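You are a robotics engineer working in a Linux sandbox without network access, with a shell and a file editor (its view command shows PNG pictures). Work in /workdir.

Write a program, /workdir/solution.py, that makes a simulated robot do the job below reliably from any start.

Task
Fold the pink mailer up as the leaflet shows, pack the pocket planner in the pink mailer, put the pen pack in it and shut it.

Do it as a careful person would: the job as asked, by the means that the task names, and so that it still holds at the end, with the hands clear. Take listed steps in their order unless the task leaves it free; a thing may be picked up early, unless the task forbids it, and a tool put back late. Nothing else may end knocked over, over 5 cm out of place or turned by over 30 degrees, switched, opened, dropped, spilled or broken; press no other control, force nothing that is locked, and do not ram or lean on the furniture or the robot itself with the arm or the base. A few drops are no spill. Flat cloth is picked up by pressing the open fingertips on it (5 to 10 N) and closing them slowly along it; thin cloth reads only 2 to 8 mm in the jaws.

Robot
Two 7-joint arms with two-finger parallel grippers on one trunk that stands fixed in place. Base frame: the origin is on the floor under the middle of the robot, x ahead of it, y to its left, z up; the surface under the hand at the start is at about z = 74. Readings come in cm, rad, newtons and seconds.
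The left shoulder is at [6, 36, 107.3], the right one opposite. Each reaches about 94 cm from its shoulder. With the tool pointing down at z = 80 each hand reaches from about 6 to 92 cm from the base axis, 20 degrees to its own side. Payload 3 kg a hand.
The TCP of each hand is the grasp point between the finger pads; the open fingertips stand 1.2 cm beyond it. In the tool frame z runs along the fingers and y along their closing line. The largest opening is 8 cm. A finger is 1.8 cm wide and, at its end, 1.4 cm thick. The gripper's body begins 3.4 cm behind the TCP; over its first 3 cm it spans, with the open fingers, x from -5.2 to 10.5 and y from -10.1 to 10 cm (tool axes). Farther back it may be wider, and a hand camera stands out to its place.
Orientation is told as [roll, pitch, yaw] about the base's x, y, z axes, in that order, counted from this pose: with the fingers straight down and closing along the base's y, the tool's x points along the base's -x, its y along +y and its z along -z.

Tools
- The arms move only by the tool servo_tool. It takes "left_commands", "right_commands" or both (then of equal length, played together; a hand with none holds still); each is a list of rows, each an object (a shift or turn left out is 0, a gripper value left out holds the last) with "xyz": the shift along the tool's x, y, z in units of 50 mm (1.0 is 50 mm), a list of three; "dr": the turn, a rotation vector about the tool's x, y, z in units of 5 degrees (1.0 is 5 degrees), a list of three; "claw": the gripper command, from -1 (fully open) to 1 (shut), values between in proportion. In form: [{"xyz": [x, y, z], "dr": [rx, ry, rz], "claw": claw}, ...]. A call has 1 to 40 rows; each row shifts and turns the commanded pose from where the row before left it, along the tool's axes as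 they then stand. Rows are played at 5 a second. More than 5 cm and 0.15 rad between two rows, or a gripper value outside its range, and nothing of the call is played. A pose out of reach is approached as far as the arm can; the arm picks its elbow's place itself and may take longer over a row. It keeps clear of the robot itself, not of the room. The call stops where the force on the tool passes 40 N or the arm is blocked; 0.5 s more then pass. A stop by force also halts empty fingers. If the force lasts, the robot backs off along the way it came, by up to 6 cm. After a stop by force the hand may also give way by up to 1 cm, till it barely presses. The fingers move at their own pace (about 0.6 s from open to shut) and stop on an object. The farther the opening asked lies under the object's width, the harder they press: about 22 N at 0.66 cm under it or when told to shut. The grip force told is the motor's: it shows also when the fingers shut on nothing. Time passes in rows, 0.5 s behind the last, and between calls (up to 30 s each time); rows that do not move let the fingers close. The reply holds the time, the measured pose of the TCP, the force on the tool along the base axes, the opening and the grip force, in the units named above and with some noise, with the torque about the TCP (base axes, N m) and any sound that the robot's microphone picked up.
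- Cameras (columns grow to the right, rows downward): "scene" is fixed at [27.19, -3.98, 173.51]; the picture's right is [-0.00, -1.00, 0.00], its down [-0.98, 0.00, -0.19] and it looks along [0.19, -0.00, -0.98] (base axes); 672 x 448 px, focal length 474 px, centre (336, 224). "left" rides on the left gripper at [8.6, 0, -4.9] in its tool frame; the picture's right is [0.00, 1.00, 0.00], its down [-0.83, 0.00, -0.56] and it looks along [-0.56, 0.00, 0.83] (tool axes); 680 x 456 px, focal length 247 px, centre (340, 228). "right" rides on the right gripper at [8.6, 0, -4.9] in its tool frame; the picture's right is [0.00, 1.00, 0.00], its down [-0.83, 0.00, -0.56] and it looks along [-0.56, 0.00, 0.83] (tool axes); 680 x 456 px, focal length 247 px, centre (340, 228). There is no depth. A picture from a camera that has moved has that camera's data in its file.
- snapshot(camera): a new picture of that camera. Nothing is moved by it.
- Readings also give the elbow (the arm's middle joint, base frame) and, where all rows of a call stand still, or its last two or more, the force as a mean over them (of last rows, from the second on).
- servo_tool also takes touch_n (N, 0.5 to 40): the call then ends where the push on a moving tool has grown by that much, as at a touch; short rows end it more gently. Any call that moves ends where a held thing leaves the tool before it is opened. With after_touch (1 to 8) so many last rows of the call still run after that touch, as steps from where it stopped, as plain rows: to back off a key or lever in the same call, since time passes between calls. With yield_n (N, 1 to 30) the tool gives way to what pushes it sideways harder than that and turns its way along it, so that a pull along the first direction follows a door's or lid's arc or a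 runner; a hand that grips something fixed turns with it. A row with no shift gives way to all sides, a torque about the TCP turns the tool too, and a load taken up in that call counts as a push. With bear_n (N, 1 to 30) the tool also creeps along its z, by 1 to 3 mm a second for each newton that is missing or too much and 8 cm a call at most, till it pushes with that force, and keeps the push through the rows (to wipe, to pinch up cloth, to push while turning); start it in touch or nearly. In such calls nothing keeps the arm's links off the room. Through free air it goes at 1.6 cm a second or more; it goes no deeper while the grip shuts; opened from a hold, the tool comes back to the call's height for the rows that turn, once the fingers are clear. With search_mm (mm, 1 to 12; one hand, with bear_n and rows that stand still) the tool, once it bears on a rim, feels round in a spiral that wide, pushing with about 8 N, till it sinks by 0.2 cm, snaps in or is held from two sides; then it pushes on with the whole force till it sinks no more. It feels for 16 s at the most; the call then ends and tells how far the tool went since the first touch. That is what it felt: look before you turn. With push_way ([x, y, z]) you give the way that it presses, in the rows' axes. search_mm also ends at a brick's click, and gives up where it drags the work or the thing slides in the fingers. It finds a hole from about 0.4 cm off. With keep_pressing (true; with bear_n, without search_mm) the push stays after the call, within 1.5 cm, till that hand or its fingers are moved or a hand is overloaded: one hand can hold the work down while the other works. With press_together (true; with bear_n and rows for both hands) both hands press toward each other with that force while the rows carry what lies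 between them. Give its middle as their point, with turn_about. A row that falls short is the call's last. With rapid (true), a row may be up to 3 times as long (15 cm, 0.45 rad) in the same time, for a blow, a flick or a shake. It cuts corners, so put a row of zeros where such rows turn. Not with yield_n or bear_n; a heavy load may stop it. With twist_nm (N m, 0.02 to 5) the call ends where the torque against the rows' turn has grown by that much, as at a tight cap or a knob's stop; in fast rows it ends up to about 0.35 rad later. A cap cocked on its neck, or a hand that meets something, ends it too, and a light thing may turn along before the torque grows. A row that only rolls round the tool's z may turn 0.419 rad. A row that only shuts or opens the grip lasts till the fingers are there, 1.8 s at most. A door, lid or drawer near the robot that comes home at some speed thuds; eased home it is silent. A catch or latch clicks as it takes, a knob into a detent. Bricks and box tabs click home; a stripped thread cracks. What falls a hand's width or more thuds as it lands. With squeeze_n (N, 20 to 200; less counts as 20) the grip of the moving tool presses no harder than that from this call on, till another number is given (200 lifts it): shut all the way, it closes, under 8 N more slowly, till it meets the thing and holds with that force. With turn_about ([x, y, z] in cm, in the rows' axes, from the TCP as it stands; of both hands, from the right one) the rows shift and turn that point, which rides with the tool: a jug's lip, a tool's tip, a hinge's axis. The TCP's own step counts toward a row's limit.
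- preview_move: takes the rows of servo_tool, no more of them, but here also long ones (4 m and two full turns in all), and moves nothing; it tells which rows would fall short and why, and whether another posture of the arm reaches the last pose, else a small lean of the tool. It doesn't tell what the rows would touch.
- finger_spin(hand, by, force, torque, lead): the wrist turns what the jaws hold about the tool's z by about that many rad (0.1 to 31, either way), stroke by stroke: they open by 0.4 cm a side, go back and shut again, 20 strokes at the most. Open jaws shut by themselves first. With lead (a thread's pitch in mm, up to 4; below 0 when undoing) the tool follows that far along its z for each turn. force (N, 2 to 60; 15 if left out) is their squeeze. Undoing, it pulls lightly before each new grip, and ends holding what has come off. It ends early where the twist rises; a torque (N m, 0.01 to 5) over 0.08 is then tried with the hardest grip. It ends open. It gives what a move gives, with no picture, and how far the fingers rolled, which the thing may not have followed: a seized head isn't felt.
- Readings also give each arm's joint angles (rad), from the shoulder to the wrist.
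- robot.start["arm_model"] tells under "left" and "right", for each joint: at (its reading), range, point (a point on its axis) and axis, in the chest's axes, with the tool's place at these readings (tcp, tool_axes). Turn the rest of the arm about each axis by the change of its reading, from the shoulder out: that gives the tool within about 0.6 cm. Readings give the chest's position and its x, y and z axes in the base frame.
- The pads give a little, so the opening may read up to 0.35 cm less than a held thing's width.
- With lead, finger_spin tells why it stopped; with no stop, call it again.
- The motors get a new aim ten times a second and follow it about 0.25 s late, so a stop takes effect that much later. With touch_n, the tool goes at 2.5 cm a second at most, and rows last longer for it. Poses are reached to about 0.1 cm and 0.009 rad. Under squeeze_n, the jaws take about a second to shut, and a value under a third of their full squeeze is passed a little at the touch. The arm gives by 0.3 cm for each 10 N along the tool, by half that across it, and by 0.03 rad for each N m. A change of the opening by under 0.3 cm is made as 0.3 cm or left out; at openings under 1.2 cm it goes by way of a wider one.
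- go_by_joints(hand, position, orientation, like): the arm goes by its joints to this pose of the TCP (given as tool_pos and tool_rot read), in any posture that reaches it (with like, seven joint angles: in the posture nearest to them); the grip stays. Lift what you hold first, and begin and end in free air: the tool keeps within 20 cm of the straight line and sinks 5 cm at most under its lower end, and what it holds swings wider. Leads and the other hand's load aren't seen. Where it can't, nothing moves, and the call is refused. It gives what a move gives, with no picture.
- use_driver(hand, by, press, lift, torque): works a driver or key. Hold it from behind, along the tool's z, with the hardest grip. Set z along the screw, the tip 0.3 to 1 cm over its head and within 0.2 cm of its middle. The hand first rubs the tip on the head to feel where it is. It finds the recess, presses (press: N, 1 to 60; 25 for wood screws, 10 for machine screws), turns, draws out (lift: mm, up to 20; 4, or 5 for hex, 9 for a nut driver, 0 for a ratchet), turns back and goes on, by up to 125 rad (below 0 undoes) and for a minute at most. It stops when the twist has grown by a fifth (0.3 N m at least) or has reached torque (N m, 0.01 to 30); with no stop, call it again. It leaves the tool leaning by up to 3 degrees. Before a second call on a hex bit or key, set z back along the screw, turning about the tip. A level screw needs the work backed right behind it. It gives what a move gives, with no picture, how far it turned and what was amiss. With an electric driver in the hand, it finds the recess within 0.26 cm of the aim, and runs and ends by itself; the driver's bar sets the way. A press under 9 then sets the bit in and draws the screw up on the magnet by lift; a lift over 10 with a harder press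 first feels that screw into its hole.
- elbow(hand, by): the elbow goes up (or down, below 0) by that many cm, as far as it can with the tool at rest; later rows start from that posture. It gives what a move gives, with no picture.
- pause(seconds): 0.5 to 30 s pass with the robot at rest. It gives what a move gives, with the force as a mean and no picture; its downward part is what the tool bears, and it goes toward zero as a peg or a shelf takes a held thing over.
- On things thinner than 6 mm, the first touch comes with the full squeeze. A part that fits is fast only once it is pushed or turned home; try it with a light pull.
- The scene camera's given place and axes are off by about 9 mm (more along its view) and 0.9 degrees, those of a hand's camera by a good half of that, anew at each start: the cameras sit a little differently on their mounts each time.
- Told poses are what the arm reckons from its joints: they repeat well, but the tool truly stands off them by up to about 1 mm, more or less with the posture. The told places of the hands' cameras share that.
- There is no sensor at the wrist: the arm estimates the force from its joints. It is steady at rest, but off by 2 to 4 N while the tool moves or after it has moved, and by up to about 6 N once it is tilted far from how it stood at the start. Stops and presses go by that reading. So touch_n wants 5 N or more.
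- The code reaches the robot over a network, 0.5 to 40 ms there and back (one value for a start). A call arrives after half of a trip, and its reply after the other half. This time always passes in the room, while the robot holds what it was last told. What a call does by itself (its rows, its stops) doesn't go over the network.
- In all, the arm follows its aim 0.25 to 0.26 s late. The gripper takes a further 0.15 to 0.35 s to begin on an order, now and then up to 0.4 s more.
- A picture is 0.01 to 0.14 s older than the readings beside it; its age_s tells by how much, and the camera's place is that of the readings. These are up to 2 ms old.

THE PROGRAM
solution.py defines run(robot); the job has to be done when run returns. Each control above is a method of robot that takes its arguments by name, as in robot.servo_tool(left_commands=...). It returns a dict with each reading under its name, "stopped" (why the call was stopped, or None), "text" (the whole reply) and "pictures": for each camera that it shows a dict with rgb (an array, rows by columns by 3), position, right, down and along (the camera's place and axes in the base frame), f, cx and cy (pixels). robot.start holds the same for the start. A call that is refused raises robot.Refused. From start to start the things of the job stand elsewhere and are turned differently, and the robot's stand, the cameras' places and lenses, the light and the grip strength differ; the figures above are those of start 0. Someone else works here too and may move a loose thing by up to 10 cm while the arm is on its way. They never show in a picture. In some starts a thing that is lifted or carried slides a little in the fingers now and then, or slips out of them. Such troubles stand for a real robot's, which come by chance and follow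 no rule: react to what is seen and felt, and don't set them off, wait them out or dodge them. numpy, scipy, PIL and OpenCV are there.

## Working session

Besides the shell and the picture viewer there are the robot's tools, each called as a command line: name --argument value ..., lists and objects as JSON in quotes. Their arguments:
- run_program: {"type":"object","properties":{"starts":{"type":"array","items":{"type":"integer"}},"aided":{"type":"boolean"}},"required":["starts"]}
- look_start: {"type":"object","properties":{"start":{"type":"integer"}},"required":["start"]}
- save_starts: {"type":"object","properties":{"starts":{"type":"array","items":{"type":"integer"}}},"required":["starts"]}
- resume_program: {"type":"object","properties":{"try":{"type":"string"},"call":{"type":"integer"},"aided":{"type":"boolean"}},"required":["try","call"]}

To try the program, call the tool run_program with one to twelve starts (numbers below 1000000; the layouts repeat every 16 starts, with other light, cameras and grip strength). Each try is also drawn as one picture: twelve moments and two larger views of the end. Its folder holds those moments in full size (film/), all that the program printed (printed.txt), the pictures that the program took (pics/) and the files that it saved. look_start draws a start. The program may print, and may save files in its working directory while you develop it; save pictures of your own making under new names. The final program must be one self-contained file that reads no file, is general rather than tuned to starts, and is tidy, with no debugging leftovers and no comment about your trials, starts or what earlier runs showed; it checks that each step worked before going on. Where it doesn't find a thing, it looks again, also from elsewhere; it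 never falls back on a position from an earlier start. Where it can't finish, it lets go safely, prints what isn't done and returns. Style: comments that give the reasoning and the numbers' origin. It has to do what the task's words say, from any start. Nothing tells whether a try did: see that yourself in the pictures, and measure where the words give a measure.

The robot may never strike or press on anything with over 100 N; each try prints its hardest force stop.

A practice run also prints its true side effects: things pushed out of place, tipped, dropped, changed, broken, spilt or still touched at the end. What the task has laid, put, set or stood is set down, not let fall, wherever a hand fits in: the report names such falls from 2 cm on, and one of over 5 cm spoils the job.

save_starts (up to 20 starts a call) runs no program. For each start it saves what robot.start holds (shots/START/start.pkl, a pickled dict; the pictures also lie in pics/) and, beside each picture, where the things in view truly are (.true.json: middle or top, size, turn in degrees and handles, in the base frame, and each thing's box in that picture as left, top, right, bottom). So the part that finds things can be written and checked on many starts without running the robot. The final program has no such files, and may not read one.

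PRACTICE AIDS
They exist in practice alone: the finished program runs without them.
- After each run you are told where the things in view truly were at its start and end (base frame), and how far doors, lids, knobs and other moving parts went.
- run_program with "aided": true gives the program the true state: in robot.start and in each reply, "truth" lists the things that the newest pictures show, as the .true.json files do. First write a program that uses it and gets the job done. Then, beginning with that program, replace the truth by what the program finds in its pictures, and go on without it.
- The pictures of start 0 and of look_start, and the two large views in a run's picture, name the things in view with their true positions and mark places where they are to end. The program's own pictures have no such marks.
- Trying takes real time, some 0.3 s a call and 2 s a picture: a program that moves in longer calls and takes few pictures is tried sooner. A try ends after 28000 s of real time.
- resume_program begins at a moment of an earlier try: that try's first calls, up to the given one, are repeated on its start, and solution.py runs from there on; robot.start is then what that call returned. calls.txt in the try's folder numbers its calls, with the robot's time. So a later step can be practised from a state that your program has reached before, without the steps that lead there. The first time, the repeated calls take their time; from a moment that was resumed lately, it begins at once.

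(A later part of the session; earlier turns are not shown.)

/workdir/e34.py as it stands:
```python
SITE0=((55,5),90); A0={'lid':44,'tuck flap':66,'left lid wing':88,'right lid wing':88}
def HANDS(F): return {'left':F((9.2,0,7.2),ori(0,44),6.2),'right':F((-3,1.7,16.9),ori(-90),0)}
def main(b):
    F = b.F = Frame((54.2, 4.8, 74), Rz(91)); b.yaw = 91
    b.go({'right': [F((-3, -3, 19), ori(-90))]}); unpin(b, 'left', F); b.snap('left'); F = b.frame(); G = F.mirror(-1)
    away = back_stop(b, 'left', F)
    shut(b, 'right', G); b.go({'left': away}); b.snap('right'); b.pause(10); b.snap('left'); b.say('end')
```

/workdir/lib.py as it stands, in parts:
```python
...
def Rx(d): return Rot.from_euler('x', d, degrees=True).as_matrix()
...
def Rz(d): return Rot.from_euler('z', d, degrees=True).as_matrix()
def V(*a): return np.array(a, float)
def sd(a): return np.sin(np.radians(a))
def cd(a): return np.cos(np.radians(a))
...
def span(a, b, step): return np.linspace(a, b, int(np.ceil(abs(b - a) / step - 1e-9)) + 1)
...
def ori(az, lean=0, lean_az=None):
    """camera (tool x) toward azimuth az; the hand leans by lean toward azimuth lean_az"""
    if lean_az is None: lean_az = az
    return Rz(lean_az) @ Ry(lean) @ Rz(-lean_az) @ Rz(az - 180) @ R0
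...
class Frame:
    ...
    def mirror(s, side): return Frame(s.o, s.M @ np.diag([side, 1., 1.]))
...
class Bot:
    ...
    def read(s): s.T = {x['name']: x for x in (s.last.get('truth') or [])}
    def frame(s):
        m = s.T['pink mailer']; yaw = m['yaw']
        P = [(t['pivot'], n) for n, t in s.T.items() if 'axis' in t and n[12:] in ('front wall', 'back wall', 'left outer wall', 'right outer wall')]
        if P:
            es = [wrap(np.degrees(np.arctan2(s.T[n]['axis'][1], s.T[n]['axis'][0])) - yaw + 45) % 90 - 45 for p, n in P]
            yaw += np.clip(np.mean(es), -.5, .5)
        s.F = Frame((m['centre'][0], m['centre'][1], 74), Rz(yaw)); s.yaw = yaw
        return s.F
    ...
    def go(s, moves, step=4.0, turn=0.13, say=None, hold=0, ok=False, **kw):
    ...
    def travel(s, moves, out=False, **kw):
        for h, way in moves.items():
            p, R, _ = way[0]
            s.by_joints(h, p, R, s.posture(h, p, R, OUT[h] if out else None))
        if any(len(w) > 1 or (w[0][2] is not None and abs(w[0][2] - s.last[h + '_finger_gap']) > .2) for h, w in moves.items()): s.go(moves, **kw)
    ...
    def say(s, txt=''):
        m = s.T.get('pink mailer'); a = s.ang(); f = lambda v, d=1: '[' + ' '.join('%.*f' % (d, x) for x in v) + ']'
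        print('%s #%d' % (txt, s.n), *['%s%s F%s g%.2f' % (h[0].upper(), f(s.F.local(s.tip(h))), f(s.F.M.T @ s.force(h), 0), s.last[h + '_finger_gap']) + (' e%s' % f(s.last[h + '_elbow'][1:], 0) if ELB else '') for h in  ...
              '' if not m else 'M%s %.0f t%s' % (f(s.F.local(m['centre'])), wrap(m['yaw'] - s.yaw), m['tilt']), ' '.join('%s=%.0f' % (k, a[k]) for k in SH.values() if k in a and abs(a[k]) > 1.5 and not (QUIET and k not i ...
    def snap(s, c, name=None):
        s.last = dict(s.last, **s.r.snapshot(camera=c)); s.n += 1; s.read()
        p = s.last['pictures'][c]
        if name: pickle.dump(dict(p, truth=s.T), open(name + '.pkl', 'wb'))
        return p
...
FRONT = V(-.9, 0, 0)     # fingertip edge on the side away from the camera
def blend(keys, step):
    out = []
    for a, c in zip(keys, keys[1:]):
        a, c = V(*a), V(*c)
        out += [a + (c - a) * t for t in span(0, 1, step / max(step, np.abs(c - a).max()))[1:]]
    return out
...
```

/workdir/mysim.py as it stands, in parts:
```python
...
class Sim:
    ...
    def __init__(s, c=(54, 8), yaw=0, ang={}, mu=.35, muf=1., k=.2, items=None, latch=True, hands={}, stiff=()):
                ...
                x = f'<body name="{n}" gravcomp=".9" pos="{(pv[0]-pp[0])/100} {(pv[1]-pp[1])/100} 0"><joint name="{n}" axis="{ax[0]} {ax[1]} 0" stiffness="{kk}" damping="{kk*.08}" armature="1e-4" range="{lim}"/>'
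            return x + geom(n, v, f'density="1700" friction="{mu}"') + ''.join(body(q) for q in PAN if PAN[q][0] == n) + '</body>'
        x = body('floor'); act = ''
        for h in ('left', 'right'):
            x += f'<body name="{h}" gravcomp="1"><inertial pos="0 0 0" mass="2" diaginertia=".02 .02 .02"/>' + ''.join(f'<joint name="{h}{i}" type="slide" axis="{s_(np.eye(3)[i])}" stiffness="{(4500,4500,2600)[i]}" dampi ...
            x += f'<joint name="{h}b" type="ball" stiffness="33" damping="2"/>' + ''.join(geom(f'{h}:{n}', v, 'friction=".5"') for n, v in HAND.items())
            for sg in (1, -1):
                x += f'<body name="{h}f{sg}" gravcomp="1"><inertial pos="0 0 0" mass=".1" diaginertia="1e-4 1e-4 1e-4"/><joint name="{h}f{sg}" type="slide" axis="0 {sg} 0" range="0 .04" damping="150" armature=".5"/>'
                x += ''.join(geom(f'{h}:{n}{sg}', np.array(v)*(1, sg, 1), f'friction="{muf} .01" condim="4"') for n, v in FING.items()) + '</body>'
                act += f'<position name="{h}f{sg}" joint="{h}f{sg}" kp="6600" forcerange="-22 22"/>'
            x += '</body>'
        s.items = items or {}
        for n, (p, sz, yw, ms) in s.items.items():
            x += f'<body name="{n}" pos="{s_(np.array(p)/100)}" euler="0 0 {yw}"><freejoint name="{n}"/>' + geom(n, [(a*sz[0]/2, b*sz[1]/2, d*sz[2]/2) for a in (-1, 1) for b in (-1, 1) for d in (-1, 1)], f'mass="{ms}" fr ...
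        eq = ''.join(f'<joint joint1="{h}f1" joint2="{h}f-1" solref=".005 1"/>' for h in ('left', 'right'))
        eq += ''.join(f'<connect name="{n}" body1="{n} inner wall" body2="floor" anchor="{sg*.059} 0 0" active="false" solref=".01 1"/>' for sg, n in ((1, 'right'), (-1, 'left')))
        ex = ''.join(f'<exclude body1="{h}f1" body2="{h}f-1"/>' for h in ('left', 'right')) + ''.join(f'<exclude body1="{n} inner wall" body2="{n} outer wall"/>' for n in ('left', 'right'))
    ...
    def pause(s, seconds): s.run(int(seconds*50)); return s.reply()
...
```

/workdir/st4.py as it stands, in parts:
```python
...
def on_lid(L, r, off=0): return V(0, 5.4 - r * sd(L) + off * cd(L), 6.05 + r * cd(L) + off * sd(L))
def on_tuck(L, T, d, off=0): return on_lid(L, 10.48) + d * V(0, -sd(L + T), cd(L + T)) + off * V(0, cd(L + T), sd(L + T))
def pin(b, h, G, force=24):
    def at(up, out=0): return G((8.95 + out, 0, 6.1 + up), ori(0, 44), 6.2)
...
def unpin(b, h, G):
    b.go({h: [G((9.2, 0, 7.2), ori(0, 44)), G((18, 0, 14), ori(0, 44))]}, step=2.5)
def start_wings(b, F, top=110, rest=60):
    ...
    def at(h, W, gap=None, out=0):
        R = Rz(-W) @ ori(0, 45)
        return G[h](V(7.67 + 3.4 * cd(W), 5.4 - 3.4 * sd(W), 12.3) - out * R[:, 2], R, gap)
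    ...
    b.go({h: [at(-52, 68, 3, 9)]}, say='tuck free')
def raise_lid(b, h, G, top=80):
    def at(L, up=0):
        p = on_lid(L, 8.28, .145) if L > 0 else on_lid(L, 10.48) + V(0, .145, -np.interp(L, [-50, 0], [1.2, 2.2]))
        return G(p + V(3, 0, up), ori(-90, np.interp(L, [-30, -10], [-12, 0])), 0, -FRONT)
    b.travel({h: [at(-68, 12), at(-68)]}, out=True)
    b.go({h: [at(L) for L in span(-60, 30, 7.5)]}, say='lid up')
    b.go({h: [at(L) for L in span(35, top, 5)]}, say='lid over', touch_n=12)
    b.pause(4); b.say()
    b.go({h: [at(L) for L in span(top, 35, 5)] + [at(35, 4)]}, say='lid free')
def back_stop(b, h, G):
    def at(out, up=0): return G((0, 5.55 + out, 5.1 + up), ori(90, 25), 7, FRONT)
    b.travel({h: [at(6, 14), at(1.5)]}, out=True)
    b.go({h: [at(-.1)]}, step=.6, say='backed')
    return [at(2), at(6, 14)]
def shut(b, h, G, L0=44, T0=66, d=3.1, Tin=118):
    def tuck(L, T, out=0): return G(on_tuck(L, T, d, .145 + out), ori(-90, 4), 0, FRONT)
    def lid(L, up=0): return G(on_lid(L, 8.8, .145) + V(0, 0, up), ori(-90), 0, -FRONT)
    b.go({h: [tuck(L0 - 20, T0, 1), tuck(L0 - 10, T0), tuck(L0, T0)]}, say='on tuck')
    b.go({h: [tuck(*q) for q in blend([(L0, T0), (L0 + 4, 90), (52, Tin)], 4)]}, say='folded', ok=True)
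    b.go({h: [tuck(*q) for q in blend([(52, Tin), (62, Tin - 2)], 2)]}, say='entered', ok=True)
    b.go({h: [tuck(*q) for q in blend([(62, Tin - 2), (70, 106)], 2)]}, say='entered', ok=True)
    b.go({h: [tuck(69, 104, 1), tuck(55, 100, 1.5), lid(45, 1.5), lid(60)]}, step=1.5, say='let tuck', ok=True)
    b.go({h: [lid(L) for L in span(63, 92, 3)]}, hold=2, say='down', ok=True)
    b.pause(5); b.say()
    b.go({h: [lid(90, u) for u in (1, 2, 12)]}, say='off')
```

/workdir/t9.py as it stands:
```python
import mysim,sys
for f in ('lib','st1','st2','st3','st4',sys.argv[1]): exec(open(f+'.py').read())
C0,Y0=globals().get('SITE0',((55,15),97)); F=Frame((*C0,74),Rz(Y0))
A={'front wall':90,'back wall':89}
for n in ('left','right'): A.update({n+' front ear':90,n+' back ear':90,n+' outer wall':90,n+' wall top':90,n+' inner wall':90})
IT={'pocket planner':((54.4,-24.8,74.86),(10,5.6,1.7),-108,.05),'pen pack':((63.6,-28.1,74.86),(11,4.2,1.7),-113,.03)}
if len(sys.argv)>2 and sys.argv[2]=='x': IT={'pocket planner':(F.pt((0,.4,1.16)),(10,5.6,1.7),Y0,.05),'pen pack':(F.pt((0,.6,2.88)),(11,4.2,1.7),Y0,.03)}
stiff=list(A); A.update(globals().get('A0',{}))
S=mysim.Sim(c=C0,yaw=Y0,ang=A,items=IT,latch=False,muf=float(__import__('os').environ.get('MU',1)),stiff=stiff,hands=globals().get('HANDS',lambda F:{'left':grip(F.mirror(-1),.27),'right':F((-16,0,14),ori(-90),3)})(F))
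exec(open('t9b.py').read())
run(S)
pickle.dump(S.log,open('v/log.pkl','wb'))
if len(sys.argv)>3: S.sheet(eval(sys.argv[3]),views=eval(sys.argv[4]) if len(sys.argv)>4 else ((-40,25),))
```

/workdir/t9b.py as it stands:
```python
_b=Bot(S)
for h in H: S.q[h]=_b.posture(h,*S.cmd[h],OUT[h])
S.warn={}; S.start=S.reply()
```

```bash
cd /workdir && python - <<'E'
s=open('st4.py').read()
s=s.replace("def shut(b, h, G,","def shut(b, h, G, away,").replace("""    b.go({h: [tuck(69, 104, 1), tuck(55""","""    b.go({h: [tuck(70, 104, .8)]}); b.go(away)
    b.go({h: [tuck(55""").replace("return [at(2), at(6, 14)]","return {h: [at(2), at(10, 10), G((14, 16, 20), ori(90, 25))]}")
s=s.replace("G((18, 0, 14), ori(0, 44))]}, step=2.5)","G((18, 3, 18), ori(0, 44))]}, step=2.5)")
open('st4.py','w').write(s)
s=open('e34.py').read()
s=s.replace("F((-3, -3, 19), ori(-90))","F((-3, -3, 19), ori(-90)), F((-3, -12, 19), ori(-90))").replace("shut(b, 'right', G); b.go({'left': away});","shut(b, 'right', G, away);")
open('e34.py','w').write(s)
E
MU=.8 python t9.py e34 x 2>&1 | cut -c1-260;  cat lib.py st1.py st2.py st3.py st4.py e34.py > solution.py
```

```text
backed #10 L[0.0 6.3 4.7] F[0 0 0] g7.00 R[-3.0 -11.2 19.0] F[0 -0 0] g-0.14 M[-0.0 -0.1 0.1] -0 t0 L=47 T=66 lW=88 rW=88
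on tuck #11 L[-0.0 6.3 4.7] F[0 0 0] g7.00 R[-0.0 -5.7 12.6] F[0 -0 -0] g-0.14 M[-0.0 -0.2 0.1] -0 t0 L=47 T=66 lW=88 rW=88
folded #12 L[0.0 6.4 4.7] F[0 4 0] g7.00 R[0.0 -4.5 9.5] F[0 -5 2] g-0.14 M[-0.0 -0.2 0.2] -0 t0 L=55 T=116 lW=88 rW=88
entered #13 L[-0.0 6.4 4.7] F[-0 4 0] g7.00 R[0.0 -5.1 7.9] F[0 -5 2] g-0.14 M[-0.0 -0.1 0.1] -0 t0 L=65 T=114 lW=88 rW=88
entered #14 L[-0.0 6.3 4.7] F[-0 3 0] g7.00 R[0.0 -5.8 6.5] F[0 -4 1] g-0.14 M[-0.0 -0.1 0.1] -0 t0 L=72 T=104 lW=88 rW=88
  NOTE 16  WARN {left j1 0.0}
  NOTE 17  WARN {left j1 0.0}
let tuck #17 L[14.0 16.0 20.0] F[-0 0 0] g7.00 R[-0.0 -1.2 10.6] F[0 -0 -0] g-0.14 M[-0.0 -0.2 0.1] -0 t0 L=73 T=100 lW=88 rW=88
  NOTE 18  WARN {left j1 0.0}
down #18 L[14.0 16.0 20.0] F[-0 0 0] g7.00 R[-0.0 -2.5 5.9] F[-0 -0 1] g-0.14 M[-0.0 -0.2 0.1] -0 t0 L=92 T=87 lW=88 rW=88
 #19 L[14.0 16.0 20.0] F[-0 0 0] g7.00 R[-0.0 -2.5 5.9] F[-0 -0 1] g-0.14 M[-0.0 -0.2 0.1] -0 t0 L=92 T=87 lW=88 rW=88
  NOTE 20  WARN {left j1 0.0}
off #20 L[14.0 16.0 20.0] F[-0 0 0] g7.00 R[-0.0 -2.5 18.2] F[0 -0 0] g-0.14 M[-0.0 -0.2 0.1] -0 t0 L=91 T=89 lW=88 rW=88
end #23 L[14.0 16.0 20.0] F[-0 0 0] g7.00 R[-0.0 -2.5 18.2] F[0 -0 0] g-0.14 M[-0.0 -0.2 0.1] -0 t0 L=91 T=89 lW=88 rW=88
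```

```bash
cd /workdir && sed -i 's/return {h: \[at(2), at(10, 10), G((14, 16, 20), ori(90, 25))\]}/return {h: [at(2), at(5, 8)]}/' st4.py && MU=.8 python t9.py e34 x 2>&1 | cut -c1-260 | grep NOTE;  cat lib.py st1.py st2.py st3.py st4.py e34.py > solution.py
```

```text
  NOTE 17  WARN {arms 2.3}
  NOTE 18  WARN {arms 1.5}
  NOTE 20  WARN {arms 2.2}
```

resume_program --try "074_start1" --call 243 --aided true

```text
start 1: the program ran to its end; ended at 610 s after 22 calls; force stops 0; side effects: none; picture: runs/075_start1/film.png
truly, at the start (base frame, cm): pink mailer middle [54.0, 7.7, 74.1], turned 6.0 degrees; pocket planner middle [54.4, -24.8, 75.2], turned -108.0 degrees; pink mailer inside top [54.0, 8.1, 74.3], turned 6.0 degrees; pen pack middle [63.6, -28.1, 75.2], turned -113.0 degrees; pink mailer back wall middle [53.1, 16.1, 74.1], turned to -0.0 degrees (shut 90.0, open 0.0); pink mailer lid middle [52.2, 24.2, 74.1], turned to -0.0 degrees (shut 90.0, open 0.0); pink mailer left back ear middle [42.3, 14.7, 74.1], turned to 0.0 degrees (shut 90.0, open 0.0); pink mailer right back ear middle [63.9, 17.1, 74.1], turned to 0.0 degrees (shut 90.0, open 0.0); pink mailer left lid wing middle [42.4, 23.2, 74.1], turned to 0.0 degrees (shut 90.0, open 0.0); pink mailer right lid wing middle [62.0, 25.3, 74.1], turned to 0.0 degrees (shut 90.0, open 0.0); pink mailer left outer wall middle [42.3, 6.4, 74.1], turned to -0.0 degrees (shut 90.0, open 0.0); pink mailer tuck flap middle [51.3, 32.0, 74.1], turned to -0.0 degrees (shut 90.0, open 0.0); pink mailer right outer wall middle [65.8, 9.1, 74.1], turned to -0.0 degrees (shut 90.0, open 0.0); pink mailer left wall top middle [39.0, 6.1, 74.1], turned to 0.0 degrees (shut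 90.0, open 0.0); pink mailer front wall middle [54.9, -0.5, 74.1], turned to 0.0 degrees (shut 90.0, open 0.0); pink mailer right wall top middle [69.0, 9.4, 74.1], turned to 0.0 degrees (shut 90.0, open 0.0)
truly, at the end (base frame, cm): pink mailer middle [47.1, 4.6, 74.1], turned 91.0 degrees; pocket planner middle [46.6, 4.5, 75.1], turned -88.0 degrees; pink mailer inside top [46.7, 4.6, 74.3], turned 91.0 degrees; pen pack middle [46.2, 5.1, 76.8], turned -89.0 degrees; pink mailer lid middle [45.2, 4.6, 83.9], turned to 42.4 degrees (shut 90.0, open 0.0); pink mailer tuck flap middle [51.2, 4.7, 86.9], turned to 67.5 degrees (shut 90.0, open 0.0); pink mailer left lid wing middle [47.0, -3.2, 82.5], turned to 87.8 degrees (shut 90.0, open 0.0); pink mailer right lid wing middle [46.6, 12.4, 82.5], turned to 87.5 degrees (shut 90.0, open 0.0); pink mailer back wall middle [41.7, 4.5, 77.1], turned to 90.0 degrees (shut 90.0, open 0.0); pink mailer left wall top middle [47.3, -3.9, 80.1], turned to 87.6 degrees (shut 90.0, open 0.0); pink mailer right wall top middle [46.9, 13.1, 80.1], turned to 89.9 degrees (shut 90.0, open 0.0); pink mailer left inner wall middle [47.3, -3.5, 77.2], turned to 91.7 degrees (shut 90.0, open 0.0); pink mailer right inner wall middle [46.9, 12.7, 77.2], turned to 89.4 degrees (shut 90.0, open 0.0); pink mailer left outer wall middle [47.3, -4.3, 77.1], turned to 89.5 degrees (shut 90.0, open 0.0); pink mailer front wall middle [52.5, 4.7, 77.1], turned to 89.9 degrees (shut 90.0, open 0.0); pink mailer right outer wall middle [46.8, 13.5, 77.1], turned to 89.5 degrees (shut 90.0, open 0.0)
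truly, parts that move: pink mailer back wall turns from 90 (shut) to 0 (open) degrees: -0 at the start, -0 to 91.3 on the way, 90 at the end; pink mailer lid turns from 90 (shut) to 0 (open) degrees: -0 at the start, -51.4 to 78.3 on the way, 42.4 at the end; pink mailer left back ear turns from 90 (shut) to 0 (open) degrees: 0 at the start, 0 to 89.5 on the way, 89.5 at the end; pink mailer right back ear turns from 90 (shut) to 0 (open) degrees: 0 at the start, 0 to 0 on the way, 0 at the end; pink mailer left lid wing turns from 90 (shut) to 0 (open) degrees: 0 at the start, 0 to 88.7 on the way, 87.8 at the end; pink mailer right lid wing turns from 90 (shut) to 0 (open) degrees: 0 at the start, 0 to 89 on the way, 87.5 at the end; pink mailer left outer wall turns from 90 (shut) to 0 (open) degrees: -0 at the start, -0 to 89.5 on the way, 89.5 at the end; pink mailer tuck flap turns from 90 (shut) to 0 (open) degrees: -0 at the start, -0 to 116.7 on the way, 67.5 at the end
backed #9 L[0.0 6.2 4.8] F[1 -3 -0] g6.95 R[-2.7 -11.9 19.1] F[1 1 -1] g0.00 M[-0.0 -0.1 0.1] -0 t0 L=42 T=66 lW=88 rW=88
on tuck #10 L[-0.0 6.2 4.8] F[0 -2 -0] g6.95 R[0.0 -5.7 12.7] F[0 1 -0] g0.00 M[-0.0 -0.2 0.1] -0 t0 L=44 T=66 lW=88 rW=88
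folded #11 L[0.0 6.3 4.8] F[0 1 -0] g6.95 R[0.0 -4.5 9.5] F[1 -1 0] g0.00 M[-0.0 -0.1 0.1] -0 t0 L=42 T=117 lW=88 rW=88
entered #12 L[0.0 6.2 4.8] F[0 1 -0] g6.95 R[0.0 -5.1 8.0] F[1 -1 2] g0.00 M[-0.0 -0.1 0.1] -0 t0 L=42 T=112 lW=88 rW=87
entered #13 L[-0.0 6.3 4.8] F[0 2 -0] g6.95 R[0.0 -5.9 6.8] F[1 -4 4] g0.00 M[-0.0 -0.1 0.2] -0 t1 L=51 T=105 lW=88 rW=88
let tuck #16 L[-0.0 11.3 12.7] F[-0 -3 -0] g6.95 R[0.0 -1.2 10.7] F[0 1 0] g0.00 M[0.2 5.2 0.1] -0 t0 L=32 T=68 lW=88 rW=87
down #17 L[-0.0 11.3 12.7] F[0 -3 0] g6.95 R[0.0 -2.6 6.0] F[1 0 -0] g0.00 M[0.2 7.2 0.1] -0 t0 L=51 T=71 lW=88 rW=88
 #18 L[-0.0 11.4 12.7] F[0 -3 0] g6.95 R[0.0 -2.6 6.0] F[1 0 -0] g0.00 M[0.2 7.2 0.1] -0 t0 L=51 T=71 lW=88 rW=88
off #19 L[-0.0 11.3 12.7] F[0 -3 0] g6.95 R[-0.0 -2.5 18.2] F[1 1 -1] g0.00 M[0.2 7.2 0.1] -0 t0 L=42 T=68 lW=88 rW=88
end #22 L[-0.0 11.4 12.7] F[0 -3 0] g6.95 R[-0.0 -2.5 18.3] F[1 2 -1] g0.00 M[0.2 7.2 0.1] -0 t0 L=42 T=68 lW=88 rW=88
```

```bash
cd /workdir && python - <<'E'
s=open('st4.py').read()
i=s.index('def back_stop')
s=s[:i]+'''def back_stop(b, h, G):
    def at(out, up=0): return G((1, 5.55 + out, 5.1 + up), ori(90, 38), 8, FRONT)
    b.travel({h: [at(4, 12), at(1.5)]}, out=True)
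    b.go({h: [at(0)]}, step=.6, say='backed')
    return {h: [at(2), at(4, 10)]}
def shut(b, h, G, away, Tin=117):
    def fork(L, T, up=0):
        back, front = on_lid(L, 6.4, .145), on_tuck(L, T, 3.1, .145); d = back - front
        return G((back + front) / 2 + V(1.5, 0, up), Rx(np.degrees(np.arctan2(d[2], d[1]))) @ ori(0), np.linalg.norm(d))
    gap = fork(68, 107)[2]
    def lid(L, r, up=0): return G(on_lid(L, r, .145) + V(1.5, 0, up), Rx(np.interp(L, [68, 80], [3, 0])) @ ori(0), None, V(0, -gap / 2, 0))
    p, R, g = fork(48, 66)
    b.travel({h: [(p + V(0, 0, 12), R, g), (p + V(0, 0, 3), R, g)]}, out=True)
    b.go({h: [fork(48, 66)]}, step=1.5, say='on roof')
    b.go({h: [fork(*q) for q in blend([(48, 66), (50, 90), (52, Tin)], 4)]}, hold=2, say='folded', ok=True)
    b.go({h: [fork(*q) for q in blend([(52, Tin), (62, Tin - 2)], 2)]}, say='entered', ok=True)
    b.go({h: [fork(*q) for q in blend([(62, Tin - 2), (68, 107)], 2)]}, say='entered', ok=True)
    b.go({h: [lid(68, 6.4), lid(72, 8.6)]}, step=1, turn=.08, say='let tuck', ok=True)
    b.go({h: [lid(L, 8.6) for L in span(74, 92, 3)]}, hold=2, say='down', ok=True)
    b.pause(5); b.say()
    b.go({h: [lid(90, 8.6, u) for u in (1, 2)] + [lid(90, 14, 12)]}, say='off')
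    b.go(away)
'''
open('st4.py','w').write(s)
s=open('mysim.py').read()
s=s.replace('''f'friction="{muf} .01" condim="4"')''','''f'friction="{muf} .01" condim="4" priority="{int(muf < .3)}"')''')
open('mysim.py','w').write(s)
s=open('e34.py').read()
s=s.replace("F((-3, -12, 19), ori(-90))","F((-8, -8, 22), ori(-90))")
open('e34.py','w').write(s)
E
ALL=1 MU=.05 python t9.py e34 x "[-12,-11,-10,-9,-8,-7,-6,-4]" "((-170,10),)" 2>&1 | cut -c1-260;  cat lib.py st1.py st2.py st3.py st4.py e34.py > solution.py
```

```text
backed #6 L[1.0 6.3 4.5] F[0 0 0] g8.00 R[-8.1 -7.3 22.0] F[0 0 0] g-0.14 M[-0.0 -0.1 0.1] -0 t0 L=47 T=66 lW=88 rW=88
  NOTE 9 touch {left box|right body  9.9} WARN {hands 1.4, arms 2.4}
on roof #9 L[1.0 6.3 4.0] F[0 2 -14] g8.00 R[-1.5 -2.3 11.7] F[-0 -2 14] g6.20 M[-0.0 -0.1 0.1] -0 t0 L=47 T=66 lW=88 rW=88
  NOTE 10 touch {right tip-1|tuck flap  1.4, left box|right body  5.6, lid|right tip-1  14.0} WARN {hands 1.3}
folded #10 L[1.0 6.6 4.5] F[0 14 -0] g8.00 R[-1.5 -1.9 10.0] F[-0 -14 6] g4.28 M[-0.0 -0.0 0.3] -0 t2 L=74 T=67 lW=88 rW=88
  NOTE 11 touch {lid|right tip-1  13.4, right tip-1|tuck flap  1.1} WARN {hands 1.9}
entered #11 L[1.0 6.5 4.5] F[0 12 -0] g8.00 R[-1.5 -2.5 8.7] F[-0 -13 4] g4.36 M[-0.0 -0.0 0.3] -0 t2 L=83 T=67 lW=88 rW=88
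  NOTE 12 touch {lid|right tip-1  11.2, right tip-1|tuck flap  1.4, front wall|tuck flap  0.8}
entered #12 L[1.0 6.4 4.6] F[0 5 0] g8.00 R[-1.5 -2.7 7.8] F[0 -6 3] g4.64 M[-0.0 0.1 0.1] -0 t0 L=86 T=63 lW=88 rW=88
  NOTE 13 touch {front wall|tuck flap  0.3, lid|right tip-1  4.7, right tip-1|tuck flap  1.8, lid|right tip1  2.8} WARN {hands 1.3}
let tuck #13 L[1.0 6.3 4.5] F[0 -0 -0] g8.00 R[-1.5 -5.0 8.8] F[-0 0 1] g4.58 M[-0.0 -0.0 0.1] -0 t0 L=71 T=66 lW=88 rW=88
  NOTE 14 touch {lid|right tip1  6.7, front wall|tuck flap  2.7, front wall|lid  2.5} WARN {hands 1.7}
down #14 L[1.0 6.3 4.5] F[0 -0 -0] g8.00 R[-1.5 -5.5 6.2] F[-0 0 7] g4.57 M[-0.1 -0.0 0.1] -0 t0 L=87 T=65 lW=88 rW=88
 #15 L[1.0 6.3 4.5] F[0 -0 -0] g8.00 R[-1.5 -5.5 6.2] F[0 0 7] g4.57 M[-0.1 -0.0 0.1] -0 t0 L=87 T=65 lW=88 rW=88
  NOTE 16 touch {front wall|tuck flap  0.5, lid|right tip1  1.2} WARN {hands 1.7}
off #16 L[1.0 6.3 4.5] F[0 0 0] g8.00 R[-1.5 -10.9 18.2] F[-0 -0 0] g4.57 M[-0.1 -0.1 0.1] -0 t0 L=47 T=66 lW=88 rW=88
end #20 L[1.0 10.3 14.5] F[-0 0 0] g8.00 R[-1.5 -10.9 18.2] F[-0 -0 0] g4.57 M[-0.1 -0.1 0.1] -0 t0 L=47 T=66 lW=88 rW=88
```

View /workdir/v/a.png

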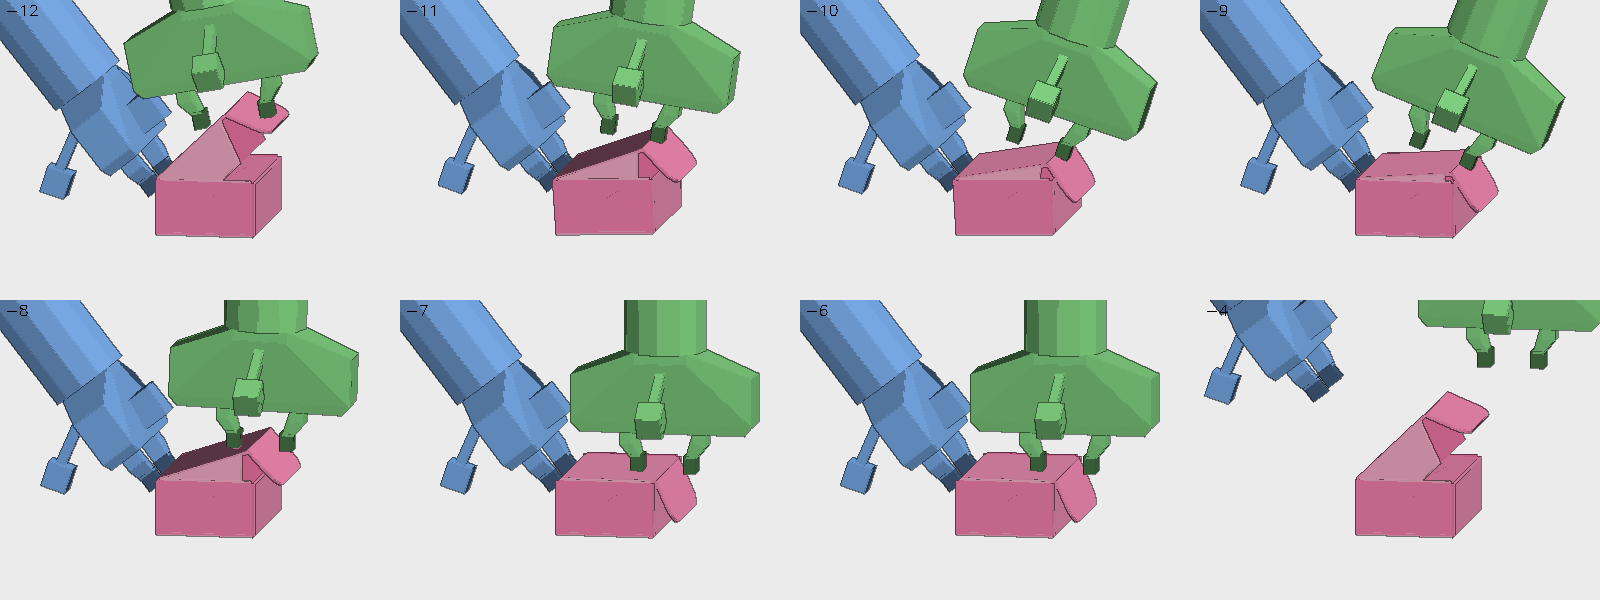

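```bash
cd /workdir && python - <<'E'
s=open('st4.py').read()
i=s.index('def back_stop')
s=s[:i]+'''def back_stop(b, h, G):
    def at(out, up=0): return G((2.6, 5.55 + out, 5.1 + up), ori(90, 38), 8, FRONT)
    b.travel({h: [at(4, 12), at(1.5)]}, out=True)
    b.go({h: [at(0)]}, step=.6, say='backed')
    return {h: [at(2), at(4, 10)]}
def shut(b, h, G, away, L0=20, Tin=117, gap=5.5):
    def fork(L, T, up=0):
        p = on_tuck(L, T, np.interp(T, [90, 115], [4, 3.2]) if L < 55 else 3.2, .145)
        height = (p - on_lid(L, 0, .145)) @ V(0, cd(L), sd(L))
        tilt = max(4, np.degrees(np.arcsin(min(1, -height / gap))) - L)
        return G(p + V(2.5, 0, up), Rx(tilt) @ ori(0), gap, V(0, gap / 2, 0))
    def lid(L, r, up=0): return G(on_lid(L, r, .145) + V(2.5, 0, up), Rx(np.interp(L, [68, 80], [3, 0])) @ ori(0), None, V(0, -gap / 2, 0))
    b.travel({h: [fork(L0, 66, 8), fork(L0, 66, 2)]}, out=True)
    b.go({h: [fork(*q) for q in blend([(L0, 60), (L0, 66), (L0 + 18, 80), (L0 + 23, 90)], 4)]}, say='on roof')
    b.go({h: [fork(*q) for q in blend([(L0 + 23, 90), (45, 105), (52, Tin)], 4)]}, hold=2, say='folded', ok=True)
    b.go({h: [fork(*q) for q in blend([(52, Tin), (62, Tin - 2)], 2)]}, say='entered', ok=True)
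    b.go({h: [fork(*q) for q in blend([(62, Tin - 2), (68, 107)], 2)]}, say='entered', ok=True)
    b.go({h: [lid(68, 5.5), lid(72, 8.6)]}, step=1, turn=.08, say='let tuck', ok=True)
    b.go({h: [lid(L, 8.6) for L in span(74, 92, 3)]}, hold=2, say='down', ok=True)
    b.pause(5); b.say()
    b.go({h: [lid(90, 8.6, u) for u in (1, 2)] + [lid(90, 14, 12)]}, say='off')
    b.go(away)
'''
open('st4.py','w').write(s)
s=open('e34.py').read()
s=s.replace("'lid':44","'lid':20").replace("F((-3,1.7,16.9)","F((-3,3,21)").replace("F((-3, -3, 19)","F((-3, 0, 21)")
open('e34.py','w').write(s)
E
for mu in .05 .25 .8; do ALL=1 MU=$mu python t9.py e34 x  2>&1 | cut -c1-260; done
```

```text
backed #6 L[2.6 6.3 4.5] F[-0 0 0] g8.00 R[-8.1 -7.3 22.0] F[0 0 0] g-0.14 M[-0.0 -0.1 0.1] -0 t0 L=22 T=66 lW=88 rW=88
  NOTE 9 touch {right tip-1|tuck flap  0.9}
on roof #9 L[2.6 6.3 4.5] F[0 0 0] g8.00 R[-2.5 -2.1 11.4] F[-0 -1 1] g5.51 M[-0.0 -0.0 0.1] -0 t0 L=45 T=87 lW=88 rW=88
  NOTE 10 touch {right tip-1|tuck flap  3.3, lid|right tip1  0.8} WARN {hands 1.5}
folded #10 L[2.6 6.3 4.5] F[0 1 0] g8.00 R[-2.5 -0.9 9.7] F[-0 -2 2] g5.56 M[-0.0 -0.0 0.1] -0 t0 L=46 T=113 lW=88 rW=88
  NOTE 11 touch {lid|right tip1  1.8, right tip-1|tuck flap  4.7} WARN {hands 1.4}
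entered #11 L[2.6 6.3 4.5] F[0 2 0] g8.00 R[-2.5 -1.5 8.1] F[-0 -3 3] g5.60 M[0.0 -0.0 0.1] -0 t0 L=64 T=112 lW=88 rW=88
  NOTE 12 touch {lid|right tip1  1.9, right tip-1|tuck flap  6.6} WARN {hands 1.3}
entered #12 L[2.6 6.4 4.5] F[0 4 0] g8.00 R[-2.5 -2.1 7.1] F[-0 -6 3] g5.61 M[-0.0 0.0 0.1] -0 t0 L=78 T=99 lW=88 rW=88
  NOTE 13 touch {front wall|tuck flap  1.0, lid|right tip1  0.4, right tip-1|tuck flap  3.8} WARN {hands 1.3}
let tuck #13 L[2.6 6.3 4.5] F[0 0 0] g8.00 R[-2.5 -5.5 8.7] F[0 -0 0] g5.50 M[-0.0 -0.1 0.1] -0 t0 L=75 T=99 lW=88 rW=88
  NOTE 14 touch {front wall|tuck flap  1.2, lid|right tip1  1.6}
down #14 L[2.6 6.3 4.5] F[-0 -0 -0] g8.00 R[-2.5 -5.9 5.9] F[-0 -0 1] g5.50 M[-0.0 -0.1 0.1] -0 t0 L=92 T=87 lW=88 rW=88
 #15 L[2.6 6.3 4.5] F[-0 -0 -0] g8.00 R[-2.5 -5.9 5.9] F[-0 -0 1] g5.50 M[-0.0 -0.2 0.1] -0 t0 L=92 T=87 lW=88 rW=88
  NOTE 16 touch {front wall|tuck flap  0.8}
off #16 L[2.6 6.3 4.5] F[-0 0 -0] g8.00 R[-2.5 -11.3 18.2] F[0 -0 0] g5.50 M[-0.0 -0.2 0.1] -0 t0 L=91 T=88 lW=88 rW=88
  NOTE 17 touch {front wall|tuck flap  0.6}
end #20 L[2.6 10.3 14.5] F[-0 0 0] g8.00 R[-2.5 -11.3 18.2] F[0 0 0] g5.50 M[-0.0 -0.3 0.1] -0 t0 L=91 T=89 lW=88 rW=88
backed #6 L[2.6 6.3 4.5] F[0 0 0] g8.00 R[-8.1 -7.3 22.0] F[0 0 0] g-0.14 M[-0.0 -0.1 0.1] -0 t0 L=22 T=66 lW=88 rW=88
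  NOTE 9 touch {right tip-1|tuck flap  0.9}
on roof #9 L[2.6 6.3 4.5] F[0 0 0] g8.00 R[-2.5 -2.1 11.4] F[-0 -1 1] g5.52 M[-0.0 -0.0 0.1] -0 t0 L=45 T=88 lW=88 rW=88
  NOTE 10 touch {right tip-1|tuck flap  4.1} WARN {hands 1.5}
folded #10 L[2.6 6.3 4.6] F[0 2 0] g8.00 R[-2.5 -0.9 9.7] F[-0 -3 2] g5.54 M[-0.0 -0.0 0.1] -0 t0 L=48 T=113 lW=88 rW=88
  NOTE 11 touch {right tip-1|tuck flap  5.9, lid|right tip1  2.6} WARN {hands 1.4}
entered #11 L[2.6 6.3 4.6] F[0 2 0] g8.00 R[-2.5 -1.5 8.2] F[-0 -4 5] g5.60 M[-0.0 -0.0 0.1] -0 t0 L=64 T=111 lW=88 rW=88
  NOTE 12 touch {lid|right tip1  3.2, right tip-1|tuck flap  6.6} WARN {hands 1.3}
entered #12 L[2.6 6.3 4.6] F[0 2 0] g8.00 R[-2.5 -2.1 7.2] F[-0 -4 4] g5.66 M[0.0 -0.0 0.1] -0 t0 L=77 T=102 lW=88 rW=88
  NOTE 13 touch {lid|right tip1  2.3, right tip-1|tuck flap  5.8, front wall|tuck flap  0.9} WARN {hands 1.3}
let tuck #13 L[2.6 6.3 4.5] F[-0 0 0] g8.00 R[-2.5 -5.5 8.7] F[0 -0 0] g5.50 M[-0.0 -0.1 0.1] -0 t0 L=76 T=99 lW=88 rW=88
  NOTE 14 touch {front wall|tuck flap  1.1, lid|right tip1  1.7}
down #14 L[2.6 6.3 4.5] F[0 -0 0] g8.00 R[-2.5 -6.0 5.9] F[-0 -0 1] g5.50 M[-0.0 -0.1 0.1] -0 t0 L=92 T=87 lW=88 rW=88
 #15 L[2.6 6.3 4.5] F[0 -0 0] g8.00 R[-2.5 -6.0 5.9] F[-0 -0 1] g5.50 M[-0.1 -0.2 0.1] -0 t0 L=92 T=87 lW=88 rW=88
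  NOTE 16 touch {front wall|tuck flap  0.6}
off #16 L[2.6 6.3 4.5] F[0 -0 0] g8.00 R[-2.5 -11.3 18.2] F[0 -0 0] g5.50 M[-0.1 -0.2 0.1] -0 t0 L=92 T=88 lW=88 rW=88
  NOTE 17 touch {front wall|tuck flap  0.6}
end #20 L[2.6 10.3 14.5] F[-0 0 0] g8.00 R[-2.5 -11.3 18.2] F[0 0 0] g5.50 M[-0.1 -0.2 0.1] -0 t0 L=91 T=88 lW=88 rW=88
backed #6 L[2.6 6.3 4.6] F[0 0 0] g8.00 R[-8.1 -7.3 22.0] F[0 0 0] g-0.14 M[-0.0 -0.1 0.1] -0 t0 L=22 T=66 lW=88 rW=88
  NOTE 9 touch {right tip-1|tuck flap  0.9}
on roof #9 L[2.6 6.3 4.5] F[0 0 0] g8.00 R[-2.5 -2.1 11.4] F[-0 -1 1] g5.51 M[-0.0 -0.0 0.1] -0 t0 L=45 T=87 lW=88 rW=88
  NOTE 10 touch {right tip-1|tuck flap  2.0} WARN {hands 1.5}
folded #10 L[2.6 6.3 4.6] F[0 2 0] g8.00 R[-2.5 -0.9 9.7] F[-0 -3 2] g5.55 M[0.0 -0.0 0.1] -0 t0 L=50 T=113 lW=88 rW=88
  NOTE 11 touch {right tip-1|tuck flap  3.0, lid|right tip1  5.2} WARN {hands 1.4}
entered #11 L[2.6 6.4 4.6] F[0 5 1] g8.00 R[-2.5 -1.5 8.3] F[0 -6 9] g5.57 M[0.0 0.0 0.1] -0 t0 L=63 T=109 lW=88 rW=88
  NOTE 12 touch {lid|right tip1  6.5, right tip-1|tuck flap  5.9} WARN {hands 1.3}
entered #12 L[2.6 6.3 4.6] F[0 3 1] g8.00 R[-2.5 -2.1 7.3] F[0 -4 8] g5.65 M[0.0 0.0 0.1] -0 t0 L=75 T=101 lW=88 rW=88
  NOTE 13 touch {lid|right tip1  3.8, right tip-1|tuck flap  2.9, front wall|tuck flap  0.9} WARN {hands 1.3}
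let tuck #13 L[2.6 6.3 4.5] F[-0 0 0] g8.00 R[-2.5 -5.5 8.7] F[0 -0 0] g5.50 M[0.0 -0.1 0.1] -0 t0 L=74 T=100 lW=88 rW=88
  NOTE 14 touch {front wall|tuck flap  1.3, lid|right tip1  1.2}
down #14 L[2.6 6.3 4.5] F[0 -0 -0] g8.00 R[-2.5 -6.0 5.9] F[-0 -0 1] g5.50 M[0.0 -0.0 0.1] -0 t0 L=92 T=87 lW=88 rW=88
 #15 L[2.6 6.3 4.5] F[0 -0 -0] g8.00 R[-2.5 -6.0 5.9] F[-0 -0 1] g5.50 M[0.0 -0.1 0.1] -0 t0 L=92 T=87 lW=88 rW=88
  NOTE 16 touch {front wall|tuck flap  0.6}
off #16 L[2.6 6.3 4.5] F[0 -0 -0] g8.00 R[-2.5 -11.3 18.2] F[0 -0 0] g5.50 M[0.0 -0.1 0.1] -0 t0 L=92 T=88 lW=88 rW=88
  NOTE 17 touch {front wall|tuck flap  0.6}
end #20 L[2.6 10.3 14.5] F[-0 0 0] g8.00 R[-2.5 -11.3 18.2] F[0 0 0] g5.50 M[0.0 -0.1 0.1] -0 t0 L=91 T=88 lW=88 rW=88
```

```bash
cd /workdir && python - <<'E'
s=open('st4.py').read()
i=s.index('def raise_lid'); j=s.index('def back_stop')
s=s[:i]+'''def raise_lid(b, h, G, top=46):
    def at(L, up=0):
        p = on_lid(L, 8.28, .145) if L > 0 else on_lid(L, 10.48) + V(0, .145, -np.interp(L, [-50, 0], [1.2, 2.2]))
        return G(p + V(3, 0, up), ori(-90, np.interp(L, [-30, -10], [-12, 0])), 0, -FRONT)
    b.travel({h: [at(-68, 12), at(-68)]}, out=True)
    b.go({h: [at(L) for L in span(-60, top, 7.5)]}, say='lid up')
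    b.pause(3); b.say()
    b.go({h: [at(L) for L in span(top, 10, 7.5)] + [at(10, 7), G((8, -8, 22), ori(-90))]}, say='lid free')
'''+s[j:]
open('st4.py','w').write(s)
E
cat > e34.py <<'E'
SITE0=((55,5),90); A0={'lid':-51,'tuck flap':66,'left lid wing':88,'right lid wing':88}
def HANDS(F): return {'left':F((9.2,0,7.2),ori(0,44),6.2),'right':F((-4.7,.9,17.5),ori(180),4)}
def main(b):
    F = b.F = Frame((54.2, 4.8, 74), Rz(91)); b.yaw = 91
    if 'mysim' in globals(): F = b.frame(); pin(b, 'left', F)
    raise_lid(b, 'right', F.mirror(-1))
    unpin(b, 'left', F); b.snap('left'); F = b.frame(); G = F.mirror(-1)
    away = back_stop(b, 'left', F)
    shut(b, 'right', G, away); b.snap('right'); b.pause(20); b.snap('left'); b.say('end')
E
MU=.8 python t9.py e34 x 2>&1 | cut -c1-260 | grep -v '^[a-z ]* #';  cat lib.py st1.py st2.py st3.py st4.py e34.py > solution.py
```

```text
  NOTE 9 touch {lid|right mid-1  0.9, lid|right mid1  0.1}
  NOTE 21  WARN {hands 1.5}
  NOTE 22  WARN {hands 1.4}
  NOTE 23  WARN {hands 1.3}
  NOTE 24  WARN {hands 1.3}
```

resume_program --try "074_start1" --call 235 --aided true

```text
start 1: the program ran to its end; ended at 611 s after 26 calls; force stops 4, the hardest at 54 N; side effects: none; picture: runs/076_start1/film.png
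truly, at the start (base frame, cm): pink mailer middle [54.0, 7.7, 74.1], turned 6.0 degrees; pocket planner middle [54.4, -24.8, 75.2], turned -108.0 degrees; pink mailer inside top [54.0, 8.1, 74.3], turned 6.0 degrees; pen pack middle [63.6, -28.1, 75.2], turned -113.0 degrees; pink mailer back wall middle [53.1, 16.1, 74.1], turned to -0.0 degrees (shut 90.0, open 0.0); pink mailer lid middle [52.2, 24.2, 74.1], turned to -0.0 degrees (shut 90.0, open 0.0); pink mailer left back ear middle [42.3, 14.7, 74.1], turned to 0.0 degrees (shut 90.0, open 0.0); pink mailer right back ear middle [63.9, 17.1, 74.1], turned to 0.0 degrees (shut 90.0, open 0.0); pink mailer left lid wing middle [42.4, 23.2, 74.1], turned to 0.0 degrees (shut 90.0, open 0.0); pink mailer right lid wing middle [62.0, 25.3, 74.1], turned to 0.0 degrees (shut 90.0, open 0.0); pink mailer left outer wall middle [42.3, 6.4, 74.1], turned to -0.0 degrees (shut 90.0, open 0.0); pink mailer tuck flap middle [51.3, 32.0, 74.1], turned to -0.0 degrees (shut 90.0, open 0.0); pink mailer right outer wall middle [65.8, 9.1, 74.1], turned to -0.0 degrees (shut 90.0, open 0.0); pink mailer left wall top middle [39.0, 6.1, 74.1], turned to 0.0 degrees (shut 90.0, open 0.0); pink mailer front wall middle [54.9, -0.5, 74.1], turned to 0.0 degrees (shut 90.0, open 0.0); pink mailer right wall top middle [69.0, 9.4, 74.1], turned to 0.0 degrees (shut 90.0, open 0.0)
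truly, at the end (base frame, cm): pink mailer middle [53.5, 4.4, 74.1], turned 88.0 degrees; pocket planner middle [52.8, 4.3, 75.1], turned -92.0 degrees; pink mailer inside top [53.1, 4.4, 74.3], turned 88.0 degrees; pen pack middle [52.4, 4.9, 76.8], turned -92.0 degrees; pink mailer lid middle [47.9, 4.6, 85.3], turned to -1.2 degrees (shut 90.0, open 0.0); pink mailer tuck flap middle [50.4, 4.5, 90.6], turned to 89.4 degrees (shut 90.0, open 0.0); pink mailer right lid wing middle [50.4, 12.3, 85.4], turned to 86.9 degrees (shut 90.0, open 0.0); pink mailer left lid wing middle [49.8, -3.3, 85.4], turned to 87.7 degrees (shut 90.0, open 0.0); pink mailer back wall middle [48.0, 4.6, 77.1], turned to 89.8 degrees (shut 90.0, open 0.0); pink mailer right wall top middle [53.8, 12.9, 80.1], turned to 89.7 degrees (shut 90.0, open 0.0); pink mailer right inner wall middle [53.8, 12.5, 77.2], turned to 89.6 degrees (shut 90.0, open 0.0); pink mailer front wall middle [58.9, 4.2, 77.1], turned to 89.9 degrees (shut 90.0, open 0.0); pink mailer right outer wall middle [53.8, 13.2, 77.1], turned to 89.5 degrees (shut 90.0, open 0.0); pink mailer left wall top middle [53.1, -4.1, 80.1], turned to 87.6 degrees (shut 90.0, open 0.0); pink mailer left inner wall middle [53.1, -3.7, 77.2], turned to 91.7 degrees (shut 90.0, open 0.0); pink mailer left outer wall middle [53.1, -4.5, 77.1], turned to 89.5 degrees (shut 90.0, open 0.0)
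truly, parts that move: pink mailer back wall turns from 90 (shut) to 0 (open) degrees: -0 at the start, -0 to 91.3 on the way, 89.8 at the end; pink mailer lid turns from 90 (shut) to 0 (open) degrees: -0 at the start, -51.4 to 42.7 on the way, -1.2 at the end; pink mailer left back ear turns from 90 (shut) to 0 (open) degrees: 0 at the start, 0 to 89.5 on the way, 89.5 at the end; pink mailer right back ear turns from 90 (shut) to 0 (open) degrees: 0 at the start, 0 to 0 on the way, 0 at the end; pink mailer left lid wing turns from 90 (shut) to 0 (open) degrees: 0 at the start, 0 to 87.8 on the way, 87.7 at the end; pink mailer right lid wing turns from 90 (shut) to 0 (open) degrees: 0 at the start, 0 to 88.7 on the way, 86.9 at the end; pink mailer left outer wall turns from 90 (shut) to 0 (open) degrees: -0 at the start, -0 to 89.5 on the way, 89.5 at the end; pink mailer tuck flap turns from 90 (shut) to 0 (open) degrees: -0 at the start, -0 to 160.8 on the way, 89.4 at the end
lid up #4 L[9.1 -0.2 5.8] F[3 1 14] g6.15 R[-3.0 0.5 12.0] F[0 1 1] g0.00 M[-0.2 -0.1 0.1] 0 t0 L=43 T=66 lW=88 rW=89
 #5 L[9.1 -0.2 5.8] F[3 1 14] g6.15 R[-3.0 0.5 12.0] F[-0 1 1] g0.00 M[-0.2 -0.1 0.1] 0 t0 L=43 T=66 lW=88 rW=89
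lid free #6 L[9.0 -0.2 5.8] F[3 1 14] g6.15 R[-8.0 -8.0 22.0] F[0 0 -0] g0.00 M[-0.2 -0.1 0.1] 0 t0 L=7 T=66 lW=88 rW=87
backed #11 L[2.6 6.3 4.6] F[1 -1 -1] g7.96 R[-7.8 -7.9 22.0] F[0 0 -0] g0.00 M[0.0 0.0 0.1] -0 t0 L=6 T=66 lW=88 rW=87
on roof #15 L[2.6 6.3 4.6] F[-0 -0 -2] g7.96 R[-2.5 -2.0 11.5] F[1 -0 2] g5.52 M[0.0 0.0 0.1] -0 t0 L=8 T=152 lW=88 rW=87
folded #16 L[2.6 6.4 4.6] F[-0 0 -2] g7.96 R[-2.4 -0.9 11.1] F[-4 -3 32] g5.50 M[0.0 0.0 0.2] -0 t1 L=4 T=161 lW=88 rW=87
  NOTE 17 STOP stopped in row 3 (right hand): the force on the tool passed its limit at 43 N (the readings are from
entered #17 L[2.6 6.4 4.6] F[-0 -2 -1] g7.96 R[-2.3 -1.1 11.0] F[1 -0 0] g5.50 M[0.0 0.0 0.1] -0 t0 L=-2 T=152 lW=88 rW=87
  NOTE 18 STOP stopped in row 2 (right hand): the force on the tool passed its limit at 45 N (the readings are from
entered #18 L[2.7 6.4 4.6] F[-0 -2 -2] g7.96 R[-2.4 -1.5 10.9] F[-1 -0 0] g5.50 M[-0.1 0.1 0.1] -1 t0 L=-3 T=146 lW=88 rW=87
  NOTE 19 STOP stopped in row 4 (right hand): the force on the tool passed its limit at 54 N (the readings are from
let tuck #19 L[2.6 6.4 4.6] F[-2 -1 -2] g7.96 R[-2.3 -2.1 10.9] F[0 -1 0] g5.50 M[-0.1 0.0 0.2] -2 t0 L=-3 T=133 lW=88 rW=87
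  NOTE 20 STOP stopped in row 5 (right hand): the force on the tool passed its limit at 42 N (the readings are from
down #20 L[2.4 7.2 4.4] F[-0 -1 -0] g7.96 R[-2.5 -6.2 9.9] F[-0 0 2] g5.52 M[-0.2 0.9 0.1] -3 t0 L=9 T=106 lW=88 rW=87
 #21 L[2.4 7.2 4.4] F[-0 -1 -0] g7.96 R[-2.6 -6.3 9.9] F[-0 0 2] g5.52 M[-0.2 0.9 0.1] -3 t0 L=10 T=110 lW=88 rW=87
off #22 L[2.5 7.2 4.4] F[-1 -0 -0] g7.96 R[-2.5 -11.2 18.3] F[-0 2 -1] g5.52 M[-0.2 0.8 0.1] -3 t0 T=89 lW=88 rW=87
end #26 L[2.5 11.1 14.4] F[-1 -2 -2] g7.96 R[-2.5 -11.2 18.3] F[1 2 -0] g5.52 M[-0.2 0.8 0.1] -3 t0 T=89 lW=88 rW=87
```

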